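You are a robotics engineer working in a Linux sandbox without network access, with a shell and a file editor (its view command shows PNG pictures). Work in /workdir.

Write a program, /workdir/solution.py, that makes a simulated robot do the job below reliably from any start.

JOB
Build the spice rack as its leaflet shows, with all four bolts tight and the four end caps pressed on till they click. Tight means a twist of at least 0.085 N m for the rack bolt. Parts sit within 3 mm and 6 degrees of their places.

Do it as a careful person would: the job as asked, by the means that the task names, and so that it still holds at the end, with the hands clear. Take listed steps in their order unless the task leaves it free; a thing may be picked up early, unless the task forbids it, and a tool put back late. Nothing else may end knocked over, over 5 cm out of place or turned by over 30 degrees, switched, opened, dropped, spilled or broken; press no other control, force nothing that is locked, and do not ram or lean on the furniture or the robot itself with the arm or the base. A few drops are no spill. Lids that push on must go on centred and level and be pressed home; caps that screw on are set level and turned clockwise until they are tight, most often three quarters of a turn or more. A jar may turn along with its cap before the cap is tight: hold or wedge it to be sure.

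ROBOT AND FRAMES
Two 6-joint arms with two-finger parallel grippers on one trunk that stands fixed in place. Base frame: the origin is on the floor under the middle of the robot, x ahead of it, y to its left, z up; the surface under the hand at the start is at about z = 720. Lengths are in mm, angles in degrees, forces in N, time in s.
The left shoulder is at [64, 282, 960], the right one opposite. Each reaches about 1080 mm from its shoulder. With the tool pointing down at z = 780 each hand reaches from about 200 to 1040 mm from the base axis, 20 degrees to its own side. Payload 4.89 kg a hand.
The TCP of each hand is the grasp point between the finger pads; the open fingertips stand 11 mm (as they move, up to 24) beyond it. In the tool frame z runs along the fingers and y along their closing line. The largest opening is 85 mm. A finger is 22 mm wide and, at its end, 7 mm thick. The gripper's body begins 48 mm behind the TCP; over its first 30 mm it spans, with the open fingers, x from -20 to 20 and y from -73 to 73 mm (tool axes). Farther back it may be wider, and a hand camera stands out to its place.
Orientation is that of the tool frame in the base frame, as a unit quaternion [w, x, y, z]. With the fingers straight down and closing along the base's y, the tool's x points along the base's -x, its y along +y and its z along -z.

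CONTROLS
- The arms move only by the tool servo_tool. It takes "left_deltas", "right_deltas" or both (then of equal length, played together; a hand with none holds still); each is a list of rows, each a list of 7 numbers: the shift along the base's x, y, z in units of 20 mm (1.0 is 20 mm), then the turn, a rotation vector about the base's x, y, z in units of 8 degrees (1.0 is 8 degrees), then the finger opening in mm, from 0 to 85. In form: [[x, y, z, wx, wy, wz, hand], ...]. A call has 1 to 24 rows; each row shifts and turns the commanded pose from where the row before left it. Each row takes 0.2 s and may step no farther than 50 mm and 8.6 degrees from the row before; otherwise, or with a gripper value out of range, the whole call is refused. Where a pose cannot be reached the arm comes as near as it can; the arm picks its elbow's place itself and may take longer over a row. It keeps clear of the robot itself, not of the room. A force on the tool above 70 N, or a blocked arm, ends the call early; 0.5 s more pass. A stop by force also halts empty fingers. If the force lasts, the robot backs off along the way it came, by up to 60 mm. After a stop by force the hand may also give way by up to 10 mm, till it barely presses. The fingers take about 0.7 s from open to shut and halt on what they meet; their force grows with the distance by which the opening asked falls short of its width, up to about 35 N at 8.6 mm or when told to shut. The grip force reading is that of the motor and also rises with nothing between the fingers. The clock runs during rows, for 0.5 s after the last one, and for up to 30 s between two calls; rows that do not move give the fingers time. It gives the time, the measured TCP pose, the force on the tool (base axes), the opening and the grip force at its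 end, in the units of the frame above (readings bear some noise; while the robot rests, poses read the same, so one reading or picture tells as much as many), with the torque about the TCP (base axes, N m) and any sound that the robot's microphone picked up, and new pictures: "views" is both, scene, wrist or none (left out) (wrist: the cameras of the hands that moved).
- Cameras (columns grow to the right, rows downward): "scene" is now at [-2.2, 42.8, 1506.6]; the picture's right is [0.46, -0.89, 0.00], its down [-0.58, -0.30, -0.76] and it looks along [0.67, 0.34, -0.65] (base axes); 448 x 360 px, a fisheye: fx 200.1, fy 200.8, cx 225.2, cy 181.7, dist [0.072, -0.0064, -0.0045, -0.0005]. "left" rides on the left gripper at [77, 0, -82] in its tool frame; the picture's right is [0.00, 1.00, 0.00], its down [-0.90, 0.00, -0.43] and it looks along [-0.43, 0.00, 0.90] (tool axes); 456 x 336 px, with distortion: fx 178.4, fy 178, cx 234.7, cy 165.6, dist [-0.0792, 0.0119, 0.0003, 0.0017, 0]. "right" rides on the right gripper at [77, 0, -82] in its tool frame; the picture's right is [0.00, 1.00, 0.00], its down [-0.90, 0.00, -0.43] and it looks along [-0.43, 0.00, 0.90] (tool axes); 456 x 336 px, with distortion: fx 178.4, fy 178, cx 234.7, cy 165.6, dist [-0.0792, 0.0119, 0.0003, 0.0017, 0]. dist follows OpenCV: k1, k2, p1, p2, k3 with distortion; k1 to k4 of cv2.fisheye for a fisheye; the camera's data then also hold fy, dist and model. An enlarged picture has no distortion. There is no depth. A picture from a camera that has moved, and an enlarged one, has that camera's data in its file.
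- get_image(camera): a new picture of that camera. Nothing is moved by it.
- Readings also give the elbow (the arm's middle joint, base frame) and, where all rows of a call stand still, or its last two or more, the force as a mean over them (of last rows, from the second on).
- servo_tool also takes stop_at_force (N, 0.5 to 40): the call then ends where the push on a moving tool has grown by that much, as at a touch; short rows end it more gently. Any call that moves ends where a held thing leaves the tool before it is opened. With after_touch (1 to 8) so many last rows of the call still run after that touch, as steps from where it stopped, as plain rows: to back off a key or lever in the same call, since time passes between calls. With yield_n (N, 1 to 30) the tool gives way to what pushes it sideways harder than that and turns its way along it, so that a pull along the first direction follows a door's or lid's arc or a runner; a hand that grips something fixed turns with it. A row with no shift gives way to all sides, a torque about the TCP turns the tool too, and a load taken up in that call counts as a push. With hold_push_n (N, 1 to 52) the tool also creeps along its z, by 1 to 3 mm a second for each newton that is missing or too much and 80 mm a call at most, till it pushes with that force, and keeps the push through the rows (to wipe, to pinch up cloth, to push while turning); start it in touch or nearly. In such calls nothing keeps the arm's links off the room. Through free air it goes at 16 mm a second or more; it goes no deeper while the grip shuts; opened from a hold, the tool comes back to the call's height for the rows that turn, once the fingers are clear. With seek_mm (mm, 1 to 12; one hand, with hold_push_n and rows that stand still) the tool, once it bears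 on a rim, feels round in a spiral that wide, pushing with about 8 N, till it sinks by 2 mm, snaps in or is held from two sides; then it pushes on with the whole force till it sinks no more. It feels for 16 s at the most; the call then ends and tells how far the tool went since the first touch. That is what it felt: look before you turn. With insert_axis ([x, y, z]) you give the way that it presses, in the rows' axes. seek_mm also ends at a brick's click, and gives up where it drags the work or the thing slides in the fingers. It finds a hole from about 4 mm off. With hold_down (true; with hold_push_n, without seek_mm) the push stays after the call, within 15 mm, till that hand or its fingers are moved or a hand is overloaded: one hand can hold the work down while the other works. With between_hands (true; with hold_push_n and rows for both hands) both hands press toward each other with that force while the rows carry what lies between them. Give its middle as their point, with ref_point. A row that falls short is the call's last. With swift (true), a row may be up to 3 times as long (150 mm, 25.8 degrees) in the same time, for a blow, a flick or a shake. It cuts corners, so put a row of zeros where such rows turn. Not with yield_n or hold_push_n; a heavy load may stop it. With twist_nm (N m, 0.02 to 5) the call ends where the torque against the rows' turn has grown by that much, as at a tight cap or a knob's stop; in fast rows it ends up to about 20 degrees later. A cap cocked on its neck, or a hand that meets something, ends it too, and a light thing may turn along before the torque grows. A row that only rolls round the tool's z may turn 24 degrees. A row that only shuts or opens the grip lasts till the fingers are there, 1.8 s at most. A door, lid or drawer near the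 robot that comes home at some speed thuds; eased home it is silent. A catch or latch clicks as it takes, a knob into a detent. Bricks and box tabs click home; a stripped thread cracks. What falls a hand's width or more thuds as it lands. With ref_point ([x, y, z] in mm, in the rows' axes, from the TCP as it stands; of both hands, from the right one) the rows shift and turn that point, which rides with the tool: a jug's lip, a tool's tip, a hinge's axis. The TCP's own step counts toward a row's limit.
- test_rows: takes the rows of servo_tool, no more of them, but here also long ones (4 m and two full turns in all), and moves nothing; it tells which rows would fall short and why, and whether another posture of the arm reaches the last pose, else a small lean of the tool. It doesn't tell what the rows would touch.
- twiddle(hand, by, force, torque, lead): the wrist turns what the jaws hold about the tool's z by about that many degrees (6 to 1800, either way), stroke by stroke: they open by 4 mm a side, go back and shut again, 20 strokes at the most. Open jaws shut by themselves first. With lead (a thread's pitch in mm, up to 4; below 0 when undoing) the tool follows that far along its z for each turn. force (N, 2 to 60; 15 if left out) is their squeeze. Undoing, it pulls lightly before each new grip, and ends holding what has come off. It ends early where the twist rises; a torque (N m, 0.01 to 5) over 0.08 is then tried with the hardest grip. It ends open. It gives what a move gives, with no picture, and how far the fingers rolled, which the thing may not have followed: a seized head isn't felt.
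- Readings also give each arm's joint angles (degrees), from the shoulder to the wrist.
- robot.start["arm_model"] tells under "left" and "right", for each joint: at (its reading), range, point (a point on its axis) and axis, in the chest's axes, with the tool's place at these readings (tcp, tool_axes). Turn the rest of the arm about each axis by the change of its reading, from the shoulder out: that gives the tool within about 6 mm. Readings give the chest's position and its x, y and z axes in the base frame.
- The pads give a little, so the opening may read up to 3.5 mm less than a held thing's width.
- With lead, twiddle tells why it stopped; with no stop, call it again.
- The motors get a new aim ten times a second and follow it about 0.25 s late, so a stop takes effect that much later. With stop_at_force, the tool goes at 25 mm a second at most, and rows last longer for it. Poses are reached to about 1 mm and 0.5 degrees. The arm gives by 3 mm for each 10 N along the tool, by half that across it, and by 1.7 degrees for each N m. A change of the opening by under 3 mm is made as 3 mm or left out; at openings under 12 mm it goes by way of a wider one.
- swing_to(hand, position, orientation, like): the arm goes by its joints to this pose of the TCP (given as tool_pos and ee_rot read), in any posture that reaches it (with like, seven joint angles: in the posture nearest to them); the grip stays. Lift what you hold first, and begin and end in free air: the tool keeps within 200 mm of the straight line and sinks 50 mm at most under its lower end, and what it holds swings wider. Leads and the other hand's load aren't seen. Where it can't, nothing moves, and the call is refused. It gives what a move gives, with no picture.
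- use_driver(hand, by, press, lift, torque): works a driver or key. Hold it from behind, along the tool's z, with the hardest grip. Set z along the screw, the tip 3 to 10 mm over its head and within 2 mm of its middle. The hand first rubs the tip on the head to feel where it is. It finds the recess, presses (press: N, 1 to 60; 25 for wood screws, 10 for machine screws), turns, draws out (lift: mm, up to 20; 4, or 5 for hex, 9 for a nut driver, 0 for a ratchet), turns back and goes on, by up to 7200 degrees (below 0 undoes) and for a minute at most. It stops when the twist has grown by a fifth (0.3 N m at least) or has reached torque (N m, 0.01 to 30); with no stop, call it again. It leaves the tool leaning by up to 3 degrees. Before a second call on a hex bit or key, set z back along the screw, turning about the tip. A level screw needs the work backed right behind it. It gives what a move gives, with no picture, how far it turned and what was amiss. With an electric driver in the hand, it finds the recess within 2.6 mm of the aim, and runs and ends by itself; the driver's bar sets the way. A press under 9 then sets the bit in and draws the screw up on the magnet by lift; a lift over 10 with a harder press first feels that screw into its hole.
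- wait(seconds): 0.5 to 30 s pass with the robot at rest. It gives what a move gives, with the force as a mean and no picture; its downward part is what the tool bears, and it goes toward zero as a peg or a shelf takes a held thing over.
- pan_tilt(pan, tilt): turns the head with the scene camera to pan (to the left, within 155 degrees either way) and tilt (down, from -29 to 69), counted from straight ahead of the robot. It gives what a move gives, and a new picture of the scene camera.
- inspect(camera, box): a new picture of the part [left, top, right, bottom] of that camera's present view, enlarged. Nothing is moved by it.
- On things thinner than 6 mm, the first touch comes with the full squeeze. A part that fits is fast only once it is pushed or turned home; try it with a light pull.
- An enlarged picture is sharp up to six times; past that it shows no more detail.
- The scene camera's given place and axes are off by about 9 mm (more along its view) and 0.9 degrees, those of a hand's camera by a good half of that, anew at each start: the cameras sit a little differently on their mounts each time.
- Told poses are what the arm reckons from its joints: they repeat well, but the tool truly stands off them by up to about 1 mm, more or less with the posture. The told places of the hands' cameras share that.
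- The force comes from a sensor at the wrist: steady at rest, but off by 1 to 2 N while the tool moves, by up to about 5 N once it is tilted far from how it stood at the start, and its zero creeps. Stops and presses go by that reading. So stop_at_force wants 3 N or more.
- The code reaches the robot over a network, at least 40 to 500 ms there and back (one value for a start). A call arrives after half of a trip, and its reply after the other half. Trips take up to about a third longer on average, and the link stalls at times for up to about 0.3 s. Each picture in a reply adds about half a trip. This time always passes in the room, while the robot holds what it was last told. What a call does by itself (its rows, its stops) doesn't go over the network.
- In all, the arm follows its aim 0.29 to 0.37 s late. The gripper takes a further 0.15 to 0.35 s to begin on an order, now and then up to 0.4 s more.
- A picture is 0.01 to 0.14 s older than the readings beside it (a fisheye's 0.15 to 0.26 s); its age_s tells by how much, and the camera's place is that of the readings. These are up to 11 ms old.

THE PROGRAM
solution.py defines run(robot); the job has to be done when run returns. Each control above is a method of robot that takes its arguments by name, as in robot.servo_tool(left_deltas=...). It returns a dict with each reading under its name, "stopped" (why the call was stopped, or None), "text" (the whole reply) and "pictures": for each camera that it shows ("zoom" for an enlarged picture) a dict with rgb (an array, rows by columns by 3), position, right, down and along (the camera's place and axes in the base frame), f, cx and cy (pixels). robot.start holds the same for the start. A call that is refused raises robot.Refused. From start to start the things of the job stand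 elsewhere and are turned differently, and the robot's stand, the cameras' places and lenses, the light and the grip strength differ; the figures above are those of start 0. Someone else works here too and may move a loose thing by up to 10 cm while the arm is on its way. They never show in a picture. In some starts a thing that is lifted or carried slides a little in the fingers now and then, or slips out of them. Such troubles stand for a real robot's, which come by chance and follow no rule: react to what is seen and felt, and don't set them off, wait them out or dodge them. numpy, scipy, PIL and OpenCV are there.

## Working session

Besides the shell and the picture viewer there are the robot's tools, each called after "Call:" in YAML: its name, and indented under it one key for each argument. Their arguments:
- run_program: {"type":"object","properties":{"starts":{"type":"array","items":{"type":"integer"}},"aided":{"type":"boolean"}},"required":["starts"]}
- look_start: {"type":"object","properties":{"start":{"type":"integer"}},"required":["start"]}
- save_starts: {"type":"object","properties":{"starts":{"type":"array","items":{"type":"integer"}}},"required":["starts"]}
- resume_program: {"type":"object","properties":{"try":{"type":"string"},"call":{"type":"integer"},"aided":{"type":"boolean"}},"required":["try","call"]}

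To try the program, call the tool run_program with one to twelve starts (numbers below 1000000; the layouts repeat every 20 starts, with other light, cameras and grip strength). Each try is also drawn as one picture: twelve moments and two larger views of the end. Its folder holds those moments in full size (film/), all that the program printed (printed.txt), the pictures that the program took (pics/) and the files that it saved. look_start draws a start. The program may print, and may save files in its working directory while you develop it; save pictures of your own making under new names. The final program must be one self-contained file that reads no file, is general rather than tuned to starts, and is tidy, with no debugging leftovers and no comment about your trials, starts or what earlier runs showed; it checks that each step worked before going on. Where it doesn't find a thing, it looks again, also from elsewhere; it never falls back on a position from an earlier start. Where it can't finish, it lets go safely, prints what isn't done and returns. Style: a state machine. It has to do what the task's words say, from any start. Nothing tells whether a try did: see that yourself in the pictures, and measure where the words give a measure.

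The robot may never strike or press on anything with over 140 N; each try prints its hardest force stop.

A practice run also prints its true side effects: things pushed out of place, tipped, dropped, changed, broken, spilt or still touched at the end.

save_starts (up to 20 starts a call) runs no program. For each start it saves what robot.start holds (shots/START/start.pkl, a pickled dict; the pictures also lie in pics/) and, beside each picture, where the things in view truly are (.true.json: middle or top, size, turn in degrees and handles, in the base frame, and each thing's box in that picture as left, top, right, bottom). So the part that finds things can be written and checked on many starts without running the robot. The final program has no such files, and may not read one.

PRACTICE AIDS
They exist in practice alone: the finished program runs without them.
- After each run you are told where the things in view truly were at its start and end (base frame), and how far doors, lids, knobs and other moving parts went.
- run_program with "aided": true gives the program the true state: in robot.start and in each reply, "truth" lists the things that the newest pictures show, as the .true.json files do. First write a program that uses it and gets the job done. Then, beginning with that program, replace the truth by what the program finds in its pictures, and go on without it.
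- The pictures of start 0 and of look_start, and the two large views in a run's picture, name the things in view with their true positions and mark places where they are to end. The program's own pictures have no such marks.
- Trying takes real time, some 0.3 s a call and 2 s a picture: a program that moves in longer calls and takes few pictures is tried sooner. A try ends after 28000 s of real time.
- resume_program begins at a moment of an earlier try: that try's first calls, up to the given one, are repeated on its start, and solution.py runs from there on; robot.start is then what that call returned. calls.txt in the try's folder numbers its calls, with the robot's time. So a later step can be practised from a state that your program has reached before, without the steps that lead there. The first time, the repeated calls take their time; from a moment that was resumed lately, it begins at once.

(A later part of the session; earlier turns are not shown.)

```bash
cd /workdir && ls && wc -l src/*.py && cat build.sh && cat src/dev.py
```

```text
__pycache__
build.sh
old
pics
runs
shots
solution.py
src
start0
tools
  160 src/1_geometry.py
  301 src/2_pictures.py
  198 src/3_arms.py
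  269 src/4_kit.py
  268 src/5_bench.py
  592 src/6_job.py
  108 src/dev.py
   44 src/drops.py
   28 src/drops2.py
    5 src/notight.py
 1973 total
#!/bin/sh
# build.sh [dev [extra]]
cd /workdir
cat src/1_geometry.py src/2_pictures.py src/3_arms.py src/4_kit.py src/5_bench.py src/6_job.py > solution.py
if [ "$1" = dev ]; then cat src/dev.py $2 >> solution.py; fi
python3 -m py_compile solution.py && wc -l solution.py


# ================================================================ development wrapper (never in the final file)
import pickle, time as _time, os, traceback
np.set_printoptions(precision=2, suppress=True, linewidth=200)
_LOG = open('log.txt', 'w')
_S = {'time': 0, 'truth': [], 'n': 0, 'b': None, 'state': '', 'pic': 0, 'marks': ''}
_NAMES = {'slat': 'bamboo slat', 'side frame': 'side frame', 'upper shelf': 'upper shelf', 'bolt': 'rack bolt', 'guard rod': 'guard rod', 'end cap': 'end cap'}
_MID = {'slat': -7, 'side frame': -42, 'upper shelf': 3.3, 'bolt': -8.5, 'guard rod': 0, 'end cap': -9.3}
def log(*a): print('%4.0f #%d' % (_S['time'], _S['n']), *a, file=_LOG, flush=True)
def fmt(p): return '%s h%.2f' % (p.pos, p.heading) if p is not None else 'None'
def tru(kind, pose):
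    c = pose((0, 0, _MID[kind.name])) + (0, 0, 735)
    ts = [t for t in _S['truth'] if t['name'] == _NAMES[kind.name]]
    if not ts: return ''
    t = min(ts, key=lambda t: np.linalg.norm(np.array(t['centre']) - c))
    return 'T-d %s yaw %s tilt %s' % (np.round(np.array(t['centre']) - c, 1), t['yaw'], t['tilt'])
class _Robot:
    def __init__(s, r): s.r = r; s.start = r.start; s.Refused = r.Refused
    def __getattr__(s, name):
        f = getattr(s.r, name)
        def call(**k):
            rep = f(**k); _S['n'] += 1
            _S['time'] = rep.get('time', _S['time'])
            if rep.get('truth') and name == 'inspect': _S['truth'] = rep['truth']
            if 'heard' in rep.get('text', ''): log('   ', [l for l in rep['text'].split('\n') if 'heard' in l])
            if name == 'twiddle': log('    twiddle', rep['fingers rolled'], rep['strokes'], rep['stopped'], rep[k['hand'] + '_tool_pos'], rep[k['hand'] + '_ft_force'])
            elif rep.get('stopped') and 'as much as was asked' not in rep['stopped']: log('    STOP', rep['stopped'][:150])
            if name == 'inspect':
                _S['pic'] += 1; rep['pictures']['zoom']['n'] = _S['pic']
            return rep
        return call
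def _wrap(cls, name, after):
    f = getattr(cls, name)
    def g(self, *a, **k):
        before = self.held if cls is Builder else None
        r = f(self, *a, **k); after(self, r, a, before); return r
    g.__name__ = name
    setattr(cls, name, g)
_fo = fit_outline
_REC = []
def _pr(p): return (p.pos, p.rot)
def fit_outline(views, solids, guess, reach):
    r = _fo(views, solids, guess, reach); _S['fit'] = r
    b = _S['b']; kind = b.job.kind
    rest = next((k for k, x in enumerate(kind.rests) if x.outline is solids), None)
    _REC.append(dict(pics=[v.picture['n'] for v in views], state=_S['state'], kind=kind.name, rest=rest, cams=[_pr(v.camera) for v in views], guess=_pr(guess), reach=reach, fit=_pr(r.pose), share=r.share, score=r.score, truth=tru(kind, r.pose)))
    if len(views) > 1: _S.setdefault('fits', []).append((r.score, r.share, rest))
    return r
_fm = fit_marks
def fit_marks(pairs, pose):
    r = _fm(pairs, pose); _S['marks'] = 'n%d miss %.2f' % (len(pairs), r[1]); return r
_fb = find_board
def find_board(view):
    r = _fb(view); log('board', fmt(r[0]), '%.2f' % r[1]); return r
_sp = search_pattern
def search_pattern(view, solids, guess, reach, turns):
    r = _sp(view, solids, guess, reach, turns)
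    if _S['state'] != 'calibrate': log('      pattern p%d r%d' % (view.picture['n'], reach), *('%.2f%s' % (s, p.pos[:2].round()) for p, s in r[:3 if reach > 30 else 1]))
    return r
_wrap(Builder, 'survey_rack', lambda s, r, a, b: log('  rack', r, fmt(s.bench.rack), _S['marks'], 'tilt %.0f' % s.arm.pose.tilt))
_wrap(Builder, 'measure', lambda s, r, a, b: log('  measure', a[0].name, 'p%d' % _S['pic'], fmt(a[2].inverse() @ r.pose), 'share %.2f' % r.share, tru(a[0], r.pose)))
_wrap(Builder, 'check_hold', lambda s, r, a, b: log('  hold', 'p%d' % _S['pic'], (b.inverse() @ s.held).pos, 'share %.2f' % _S['fit'].share, 'raw', (b.inverse() @ s.arm.pose.inverse() @ _S['fit'].pose).pos, tru(s.job.kind, s.arm.pose @ s.held)))
def _examined(s, r, a, b):
    best = {}
    for sc, sh, rest in sorted(_S.pop('fits', [])): best[rest] = '%.2f/%.2f' % (sc, sh)
    p = a[0]
    log('  examine p%d' % _S['pic'], r, best, *((fmt(p.pose), 'rest', p.kind.rests.index(p.rest), 'tilt %.1f' % (180 - p.pose.tilt), tru(p.kind, p.pose)) if r else (a[2].pos,)), 'cpu %.0f' % _time.process_time())
_wrap(Builder, 'examine', _examined)
_wrap(Builder, 'touch', lambda s, r, a, b: log('  touch %.2f' % r))
_wrap(Builder, 'calibrate', lambda s, r, a, b: log('  mount', s.arm.side, s.arm.mount, 'level %.2f' % s.arm.level, fmt(s.bench.board)))
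def _planned(s, r, a, b):
    p = s.plan
    if not p: return log('  no plan')
    log('  plan', p.arm.side, 'o%d c%d' % (p.grasp.opening, p.grasp.cost), *('y%.0f t%.0f s%.0f' % (t.yaw, t.tilt, p.arm.slack(t)) for t in (p.start @ p.grasp.tool, p.goal @ p.grasp.tool)), *(('rest', p.part.kind.rests.index(p.rest), fmt(p.goal)) if p.rest else ()), 'cpu %.0f' % _time.process_time())
_wrap(Builder, 'find_part', _planned)
def _feel(s, r, a, b):
    if _S['state'] in ('insert', 'set_down', 'drag'):
        log('    feel', r, 'gap %.1f' % (s.pose.pos[2] - a[0] - 10), 'o', s.read('opening'), 'F', s.read('ft_force'), 'T', s.read('torque'))
_wrap(Arm, 'feel_down', _feel)
def _settled(s, r, a, b):
    if _S['state'] == 'insert': log('    settled', (s.pose.pos - a[0].pos)[:2], '%.2f' % wrap(s.pose.yaw - a[0].yaw))
_wrap(Arm, 'settle', _settled)
def run(robot):
    r = _Robot(robot)
    b = _S['b'] = Builder(r)
    state = b.find_kit
    try:
        if 'SETUP' in globals(): state = SETUP(b) or state
        while state:
            _S['state'] = state.__name__
            if state.__name__ == 'next_job' and b.jobs:
                log('JOB', b.job.action, b.job.kind.name, b.job.seat.pos, 'attempt', b.attempts + 1)
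                if 'STOP_AT' in globals() and STOP_AT(b): break
            if state.__name__ in ('drag', 'find_missing', 'find_lost', 'set_down', 'finish'): log(' ', state.__name__)
            try:
                state = (HOOK(b, state) if 'HOOK' in globals() else None) or state
                _S['state'] = state.__name__
                state = state()
            except (Trouble, robot.Refused) as trouble:
                log('TROUBLE in', _S['state'], trouble)
                if isinstance(trouble, Slipped): log('    at', fmt(b.arm.pose), 'from', b.plan.start.pos, 'to', b.plan.goal.pos)
                state = b.after_trouble(trouble)
    except Exception:
        log(traceback.format_exc()); raise
    finally:
        pickle.dump(_REC, open('rec.pkl', 'wb'))
        log('END jobs left', len(b.jobs), 'cpu %.0f' % _time.process_time())
```

```bash
cd /workdir && cat src/1_geometry.py src/2_pictures.py
```

```text
import contextlib
import functools
import itertools
import math
import re
from dataclasses import dataclass, field, replace

import cv2
import numpy as np
from scipy.optimize import differential_evolution, least_squares
from scipy.spatial.transform import Rotation

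BOARD_HEIGHT = 735.0


class Trouble(Exception):
    """A step did not work; the text says what was seen or felt."""


class Slipped(Trouble):
    """The thing in the fingers has left them."""


class OutOfReach(Trouble):
    """The arm cannot get to a pose, or has no room there."""


# ---------------------------------------------------------------- geometry

def turn(vector):
    """Rotation matrix of a rotation vector in degrees."""
    return Rotation.from_rotvec(vector, degrees=True).as_matrix()


def turn_vector(matrix):
    return Rotation.from_matrix(matrix).as_rotvec(degrees=True)


def angles_turn(angles):
    """Rotation matrix of roll, pitch and heading."""
    return Rotation.from_euler("xyz", angles, degrees=True).as_matrix()


def wrap(angle, period=360.0):
    return (angle + period / 2) % period - period / 2


def apart(a, b):
    """Level distance of two points."""
    return math.hypot(a[0] - b[0], a[1] - b[1])


class Pose:
    """A rigid placement: a @ b chains two of them, a(points) maps points."""

    def __init__(self, pos=(0, 0, 0), rot=None, yaw=0.0):
        self.pos = np.array(pos, float)
        self.rot = turn([0, 0, yaw]) if rot is None else np.array(rot, float)

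    def __matmul__(self, other):
        return Pose(self(other.pos), self.rot @ other.rot)

    def __call__(self, points):
        return np.asarray(points, float) @ self.rot.T + self.pos

    def inverse(self):
        return Pose(-self.rot.T @ self.pos, self.rot.T)

    def shifted(self, x=0.0, y=0.0, z=0.0):
        """Moved along the base axes."""
        return Pose(self.pos + (x, y, z), self.rot)

    def at_height(self, z):
        return Pose((self.pos[0], self.pos[1], z), self.rot)

    def turned(self, pivot, vector):
        """Turned about a point by a rotation vector in the base axes."""
        return Pose(pivot, turn(vector)) @ self.shifted(*-np.asarray(pivot))

    def rolled(self, pivot, angle):
        """Turned about its x axis through one of its points, till it has this roll."""
        _, pitch, heading = self.angles
        return Pose(self(pivot), angles_turn([angle, pitch, heading])) @ Pose(-pivot)

    @property
    def angles(self):
        """Roll, pitch and heading."""
        return Rotation.from_matrix(self.rot).as_euler("xyz", degrees=True)

    @property
    def heading(self):
        """Heading of the x axis."""
        return math.degrees(math.atan2(self.rot[1, 0], self.rot[0, 0]))

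    @property
    def yaw(self):
        """Heading of the y axis, counted from the base's y."""
        return math.degrees(math.atan2(-self.rot[0, 1], self.rot[1, 1]))

    @property
    def tilt(self):
        """How far the z axis is from pointing straight down."""
        return math.degrees(math.acos(np.clip(-self.rot[2, 2], -1, 1)))


def nudge(values):
    """The small pose of three shifts and three turns."""
    return Pose(values[:3], turn(values[3:]))


DOWN = Pose(rot=np.diag([-1.0, 1.0, -1.0]))


def hand_at(x, y, z, yaw=0.0):
    """The tool pointing straight down."""
    return Pose((x, y, z), yaw=yaw) @ DOWN


def tips_at(x, y, z, lean=0.0):
    """The tool with its shut fingertips at this point, leaning about the fingers' closing line."""
    return Pose((x, y, z), turn([0, -lean, 0])) @ hand_at(0, 0, tip_reach(0))


def way_out(tool):
    """The steepest way up that keeps to the plane of the finger pads."""
    way = (0, 0, 1) - tool.rot[2, 1] * tool.rot[:, 1]
    return way / np.linalg.norm(way)


def tip_reach(opening):
    """How far the fingertips stand beyond the TCP."""
    return float(np.interp(opening, [0, 20, 40, 60, 75, 85], [24, 24, 22.7, 19.3, 15.2, 11]))


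def block(x, y, z):
    """Corners of a box; each argument is a half width or a pair of limits."""
    limits = [(-v, v) if np.isscalar(v) else v for v in (x, y, z)]
    return np.array(list(itertools.product(*limits)), float)


def lattice(box, spacing):
    """Points that fill a box."""
    axes = [np.linspace(low, high, math.ceil((high - low) / spacing) + 1) for low, high in zip(box[0], box[-1])]
    return np.array(list(itertools.product(*axes)))


def circles(*sections):
    """Corners of a round piece along z, from pairs of radius and height."""
    angles = np.linspace(0, 2 * math.pi, 28, endpoint=False)
    return np.concatenate([np.stack([r * np.cos(angles), r * np.sin(angles), z + 0 * angles], 1) for r, z in sections])


def rounded(half_x, half_y, height, radius):
    """Corners of a box with rounded edges that hangs from z = 0."""
    ball = np.array([v for v in itertools.product((-1, 0, 1), repeat=3) if any(v)], float)
    ball *= radius / np.linalg.norm(ball, axis=1, keepdims=True)
    core = block(half_x - radius, half_y - radius, (radius - height, -radius))
    return (core[:, None] + ball).reshape(-1, 3)


# ---------------------------------------------------------------- pictures

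def camera_pose(picture):
    return Pose(picture["position"], np.stack([picture[k] for k in ("right", "down", "along")], 1))


class View:
    """An undistorted picture with its camera, corrected by the measured mounting error."""

    def __init__(self, picture, level, mount=np.zeros(6), fingers=()):
        self.picture, self.fingers = picture, fingers
        self.camera = camera_pose(picture).shifted(z=-level) @ nudge(mount)
        self.f = picture["f"]
        self.centre = np.array([picture["cx"], picture["cy"]]) - 0.5
        self.size = np.array(picture["rgb"].shape[1::-1])
        self.channels = {}

    def project(self, points):
        local = (np.asarray(points, float) - self.camera.pos) @ self.camera.rot
        return self.centre + self.f * local[..., :2] / np.maximum(local[..., 2:], 1.0)

    def on_level(self, pixels, z):
        """Where the rays of these pixels meet the level z."""
        flat = (np.asarray(pixels, float) - self.centre) / self.f
        rays = np.concatenate([flat, np.ones_like(flat[..., :1])], -1) @ self.camera.rot.T
        return self.camera.pos + rays * ((z - self.camera.pos[2]) / rays[..., 2:])

    def shows(self, points, margin=4):
        pixels = self.project(points)
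        return np.all((pixels > margin) & (pixels < self.size - 1 - margin), -1)

    def channel(self, name):
        """One number a pixel that is high on light, dark, wooden, teal or glinting things."""
        if not self.channels:
            r, g, b = np.moveaxis(np.sqrt(self.picture["rgb"].astype(np.float32) + 8) / 16, 2, 0)
            light = (r + g + b) / 3
            glints = cv2.GaussianBlur(np.abs(light - cv2.GaussianBlur(light, (0, 0), 2)), (0, 0), 1.5)
            self.channels = {"light": light, "dark": -light, "wood": 2 * (r - b), "teal": g + b - 2 * r,
                             "glint": 4 * glints}
        return self.channels[name]

    def discount(self, name, scenery, ground):
        """Blank out a channel on the known things that are high in it, and mark what else stands out from the ground.

        scenery holds the corners and the channel of each known piece, from low to high.
        """
        known = np.zeros(self.size[::-1], np.uint8)
        for corners, look in [*scenery, *((finger, name) for finger in self.fingers)]:
            cv2.fillConvexPoly(known, cv2.convexHull(np.int32(self.project(corners).round())), int(look == name))
        rim = 2 * round(2 * self.f / self.camera.pos[2]) + 1
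        self.channel(name)[cv2.dilate(known, np.ones((rim, rim))) > 0] = np.nan
        plain = np.nanmedian(self.at(name, self.project([ground[self.shows(ground)]])))
        new = np.nan_to_num(np.clip((self.channel(name) - plain - 0.15) / 0.06, -1, 1))
        self.channels["new"] = np.pad(new[1:-1, 1:-1], 1)

    def at(self, name, pixels):
        return cv2.remap(self.channel(name), pixels.astype(np.float32), None, cv2.INTER_LINEAR,
                         borderMode=cv2.BORDER_REPLICATE)

    def sample(self, name, points):
        """The channel at these points; its median where they are out of the picture."""
        return np.where(self.shows(points, 0), self.at(name, self.project(points)), np.median(self.channel(name)))


def plane_grid(half_x, half_y, cell):
    """Points of the plane z = 0: rows run along x, columns along y."""
    nx, ny = int(round(half_x / cell)), int(round(half_y / cell))
    x, y = np.mgrid[-nx:nx + 1, -ny:ny + 1] * cell
    return np.stack([x, y, np.zeros_like(x)], -1)


def likeness(image, pattern, window, floor=0.02):
    """Correlation (-1 to 1) of a pattern within its window, damped where the image is flat."""
    weight = (window / window.sum()).astype(np.float32)
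    pattern = pattern - (pattern * weight).sum()
    pattern = (pattern * weight / math.sqrt((pattern ** 2 * weight).sum())).astype(np.float32)
    image = image - image.mean()
    mean = cv2.matchTemplate(image, weight, cv2.TM_CCORR)
    spread = cv2.matchTemplate(image * image, weight, cv2.TM_CCORR) - mean ** 2
    return cv2.matchTemplate(image, pattern, cv2.TM_CCORR) / np.sqrt(np.maximum(spread, 0) + floor ** 2)


def peak(scores):
    """Offset of the highest score from the middle, in cells, and the score."""
    index = np.array(np.unravel_index(scores.argmax(), scores.shape))
    offset = index - (np.array(scores.shape) - 1) / 2
    for axis, step in enumerate(np.eye(2, dtype=int)):
        if 0 < index[axis] < scores.shape[axis] - 1:
            low, top, high = (scores[tuple(index + k * step)] for k in (-1, 0, 1))
            offset[axis] += (low - high) / min(2 * (low - 2 * top + high), -1e-9)
    return offset, float(scores.max())


class Solid:
    """A convex piece that is higher (sign 1) or lower (-1) in a channel than what lies behind it."""

    def __init__(self, corners, channel, sign=1):
        self.corners, self.channel, self.sign = np.array(corners, float), channel, sign

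    def like(self, other):
        return (self.channel, self.sign) == (other.channel, other.sign)

    def outline(self, view, pose):
        """Points of the outline in the piece's frame, their pixels and their inward normals in the picture."""
        pixels = view.project(pose(self.corners))
        starts = cv2.convexHull(pixels.astype(np.float32), returnPoints=False).ravel()
        ends = np.roll(starts, -1)
        sides = self.corners[ends] - self.corners[starts]
        counts = np.clip(np.linalg.norm(sides, axis=1) / 1.2, 1, 28).astype(int)
        side = np.repeat(np.arange(len(sides)), counts)
        shares = np.concatenate([(np.arange(count) + 0.5) / count for count in counts])
        points = self.corners[starts][side] + shares[:, None] * sides[side]
        normals = (pixels[ends] - pixels[starts])[side, ::-1] * (-1, 1)
        return points, view.project(pose(points)), normals / np.linalg.norm(normals, axis=1, keepdims=True)

    def contrast(self, view, pixels, normals, width):
        """The step across the outline at these pixels; on glinting steel any step in colour counts."""
        def step(name):
            return sum(np.sign(offset) / 2 * view.at(name, pixels + offset * width * normals)
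                       for offset in (-1, -0.4, 0.4, 1))

        return np.hypot(step("light"), step("wood")) if self.channel == "glint" else self.sign * step(self.channel)


def disc(x, y, z, radius, sign):
    return Solid(circles((radius, z)) + (x, y, 0), "light", sign)


def corners_of(solids):
    return np.concatenate([solid.corners for solid in solids])


def middle_of(solids):
    corners = corners_of(solids)
    return (corners.min(0) + corners.max(0)) / 2


def search_pattern(view, solids, guess, reach, turns):
    """Poses on the guess's level at which the picture is like the solids seen from above, with scores, best first."""
    cell = 0.5 if reach <= 45 else 1.0
    middle = guess(middle_of(solids))
    pieces = [(guess(solid.corners) - middle) / cell for solid in solids]
    span = np.linalg.norm(np.concatenate(pieces)[:, :2], axis=1).max()
    rim, count, first = round(3.5 / cell), round(reach / cell), solids[0]
    half = math.ceil(span) + rim
    image = first.sign * view.sample(first.channel, middle + plane_grid(half + count, half + count, 1) * cell)
    best, angles = np.full((2, 2 * count + 1, 2 * count + 1), -1.0)
    for angle in np.linspace(-turns, turns, 2 * math.ceil(math.radians(turns) * span / 2) + 1):
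        pattern = np.zeros((2 * half + 1, 2 * half + 1), np.uint8)
        for solid, piece in zip(solids, pieces):
            hull = cv2.convexHull(np.rint((Pose(yaw=angle)(piece)[:, 1::-1] + half) * 16).astype(np.int32))
            cv2.fillConvexPoly(pattern, hull, 255 * solid.like(first), cv2.LINE_8, 4)
        window = cv2.dilate(pattern, cv2.getStructuringElement(cv2.MORPH_ELLIPSE, (2 * rim + 1, 2 * rim + 1)))
        scores = likeness(image, pattern, window > 0)
        angles[scores > best] = angle
        best = np.maximum(best, scores)
    found = []
    for _ in range(6):
        i, j = np.unravel_index(best.argmax(), best.shape)
        pose = guess.turned(middle, (0, 0, angles[i, j])).shifted((i - count) * cell, (j - count) * cell)
        found.append((pose, float(best[i, j])))
        along = pose.rot[1::-1, 0] * max(0.0, span - 50 / cell)
        cv2.line(best, np.int32((j, i) - along), np.int32((j, i) + along), -1.0, round(24 / cell))
    return found


def edges_of(view, solids, pose):
    """For each solid, those points of its outline that the picture shows and no like solid covers."""
    outlines = [solid.outline(view, pose) for solid in solids]
    for solid, (points, pixels, normals) in zip(solids, outlines):
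        free = view.shows(pose(points))
        for other, (_, rim, inward) in zip(solids, outlines):
            if other is not solid and other.like(solid):
                free &= ((pixels - 2 * normals) @ inward.T < (rim * inward).sum(1)).any(1)
        if free.any():
            yield solid, points[free], pixels[free], normals[free]


@dataclass
class Fit:
    pose: Pose
    share: float = 0.0    # of the outline that lies on edges
    score: float = 0.0


def fit_outline(views, solids, guess, reach):
    """The pose near the guess at which the outlines of the solids lie on edges in the pictures.

    reach gives how far to search, for three shifts and three turns in level axes with x along the part,
    or as one length by which any of them may move the outline.
    """
    axes = Pose(guess(middle_of(solids)), yaw=guess.heading)
    local = axes.inverse() @ guess
    levers = [np.linalg.norm(np.delete(local(corners_of(solids)), k, 1), axis=1).max() for k in range(3)]
    unit = np.r_[1, 1, 1, np.degrees(1 / np.array(levers))]
    reach = reach * unit if np.isscalar(reach) else np.array(reach, float)
    free = np.flatnonzero(reach)
    unit, reach = unit[free], reach[free]
    values, step, fit = np.zeros(6), 1.2, Fit(guess)
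    while np.prod(2 * (counts := np.ceil(reach / unit / step)) + 1) > 9000:
        step *= 1.15
    while step > 0.03:
        trials = np.stack(np.meshgrid(*(np.arange(-n, n + 1) for n in counts)), -1).reshape(-1, len(free)) * step * unit
        nudged = [axes @ nudge(values + 0.1 * np.eye(6)[k]) @ local for k in free]
        steps = []
        for view in views:
            for solid, points, pixels, normals in edges_of(view, solids, fit.pose):
                slopes = np.array([view.project(pose(points)) - pixels for pose in nudged]) / 0.1
                scale = view.f / np.linalg.norm(fit.pose(points) - view.camera.pos, axis=1, keepdims=True)
                width = np.maximum(1.3 * max(step, 0.3) * scale, 1.5)
                steps.append(solid.contrast(view, pixels + np.tensordot(trials, slopes, 1), normals, width))
        if not steps:
            return Fit(guess)
        steps = np.concatenate(steps, 1)
        scores = np.arcsinh(np.nan_to_num(steps, nan=0.04) / 0.05).mean(1)
        best = np.argmax(scores - 0.03 * (((values[free] + trials) / reach) ** 2).sum(1))
        values[free] += trials[best]
        share = (steps[best] > 0.03).sum() / max(np.isfinite(steps[best]).sum(), 0.3 * steps.shape[1])
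        fit = Fit(axes @ nudge(values) @ local, float(share), float(scores[best]))
        step, counts = step / 1.7, np.full(len(free), 3 if len(free) < 4 else 2 if len(free) < 6 else 1)
    return fit


def fit_region(views, boxes, core, bounds):
    """The pose, within bounds on place and angles, at which the boxes cover what is new in the pictures.

    The points of the core are to lie on nothing else, and not under the table.
    """
    pixels = [np.argwhere(view.channel("new") > 0.5)[:, ::-1] for view in views]
    eyes = np.concatenate([np.tile(view.camera.pos, (len(new), 1)) for view, new in zip(views, pixels)])
    ends = np.concatenate([view.on_level(new, 0) for view, new in zip(views, pixels)])
    near = np.linalg.norm(ends[:, :2] - np.mean(bounds[:2], 1), axis=1) < 330
    chosen = np.random.default_rng(0).permutation(np.flatnonzero(near))[:150]
    eyes, rays = eyes[chosen], ends[chosen] - eyes[chosen]

    def newness(rots, places):
        return np.array([view.at("new", view.project(core @ rots.transpose(0, 2, 1) + places)) for view in views])

    def cost(values):
        rots, places = angles_turn(values[3:].T), values[:3].T[:, None]
        starts, rates = ((eyes - places) @ rots).T, 1 / (rays @ rots).T
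        covered = False
        for box in boxes:
            a, b = ((corner[:, None, None] - starts) * rates for corner in (box[0], box[-1]))
            covered |= np.minimum(a, b).max(0) < np.maximum(a, b).min(0)
        new, lowest = newness(rots, places), (rots[:, 2] @ core.T).min(1) + values[2]
        return -covered.mean(0) - np.minimum(new, 0.3 * new).mean((0, 2)) - 0.01 * np.minimum(lowest, 0)

    if len(chosen) < 150:
        return Fit(Pose())
    best = min((differential_evolution(cost, bounds, maxiter=120, tol=0.003, seed=seed, polish=False,
                                       updating="deferred", vectorized=True) for seed in range(8)),
               key=lambda result: result.fun)
    pose = Pose(best.x[:3], angles_turn(best.x[3:]))
    return Fit(pose, float(newness(pose.rot[None], pose.pos).mean()))


class Spot:
    """A round mark: between two radii it is higher (sign 1) or lower (-1) in a channel than around."""

    def __init__(self, channel, sign, inner, outer, window):
        self.channel, self.sign = channel, sign
        self.inner, self.outer, self.window = inner, outer, window

    def solids(self, marks):
        edges = [(self.outer, self.sign), (self.inner, -self.sign)]
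        return [Solid(circles((radius, 0)) + mark, self.channel, sign)
                for mark in marks for radius, sign in edges if radius]

    def find(self, view, pose, reach):
        """The mark's middle, within reach of the pose in its xy plane, or None."""
        if not view.shows(pose(plane_grid(self.outer, self.outer, self.outer))).all():
            return None
        cell = 0.25
        radius = np.linalg.norm(plane_grid(self.window, self.window, cell), axis=-1)
        pattern = np.clip((self.outer - radius) / cell + 0.5, 0, 1)
        if self.inner:
            pattern *= np.clip((radius - self.inner) / cell + 0.5, 0, 1)
        image = view.sample(self.channel, pose(plane_grid(reach + self.window, reach + self.window, cell)))
        offset, score = peak(likeness(image, self.sign * pattern, radius <= self.window))
        if score < 0.55 or np.abs(offset).max() * cell > reach - 0.2:
            return None
        return pose([*offset * cell, 0])

    def sightings(self, view, marks, pose, reach=2.0):
        """Pairs of a mark and where it is seen, for the marks that are seen."""
        seen = [(mark, self.find(view, pose @ Pose(mark), reach)) for mark in marks]
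        return [(np.array(mark, float), point) for mark, point in seen if point is not None]


def fit_marks(pairs, pose):
    """The pose, shifted and turned on its level, that lays the marks on their sightings, and the mean miss."""
    marks, points = (np.array(side) for side in zip(*pairs))

    def misses(v):
        return ((pose @ Pose((v[0], v[1], 0), yaw=v[2]))(marks) - points)[:, :2].ravel()

    v = least_squares(lambda v: np.r_[misses(v), 0.01 * v], np.zeros(3), loss="soft_l1", f_scale=0.3).x
    return pose @ Pose((v[0], v[1], 0), yaw=v[2]), float(np.sqrt(np.mean(misses(v) ** 2)))
```

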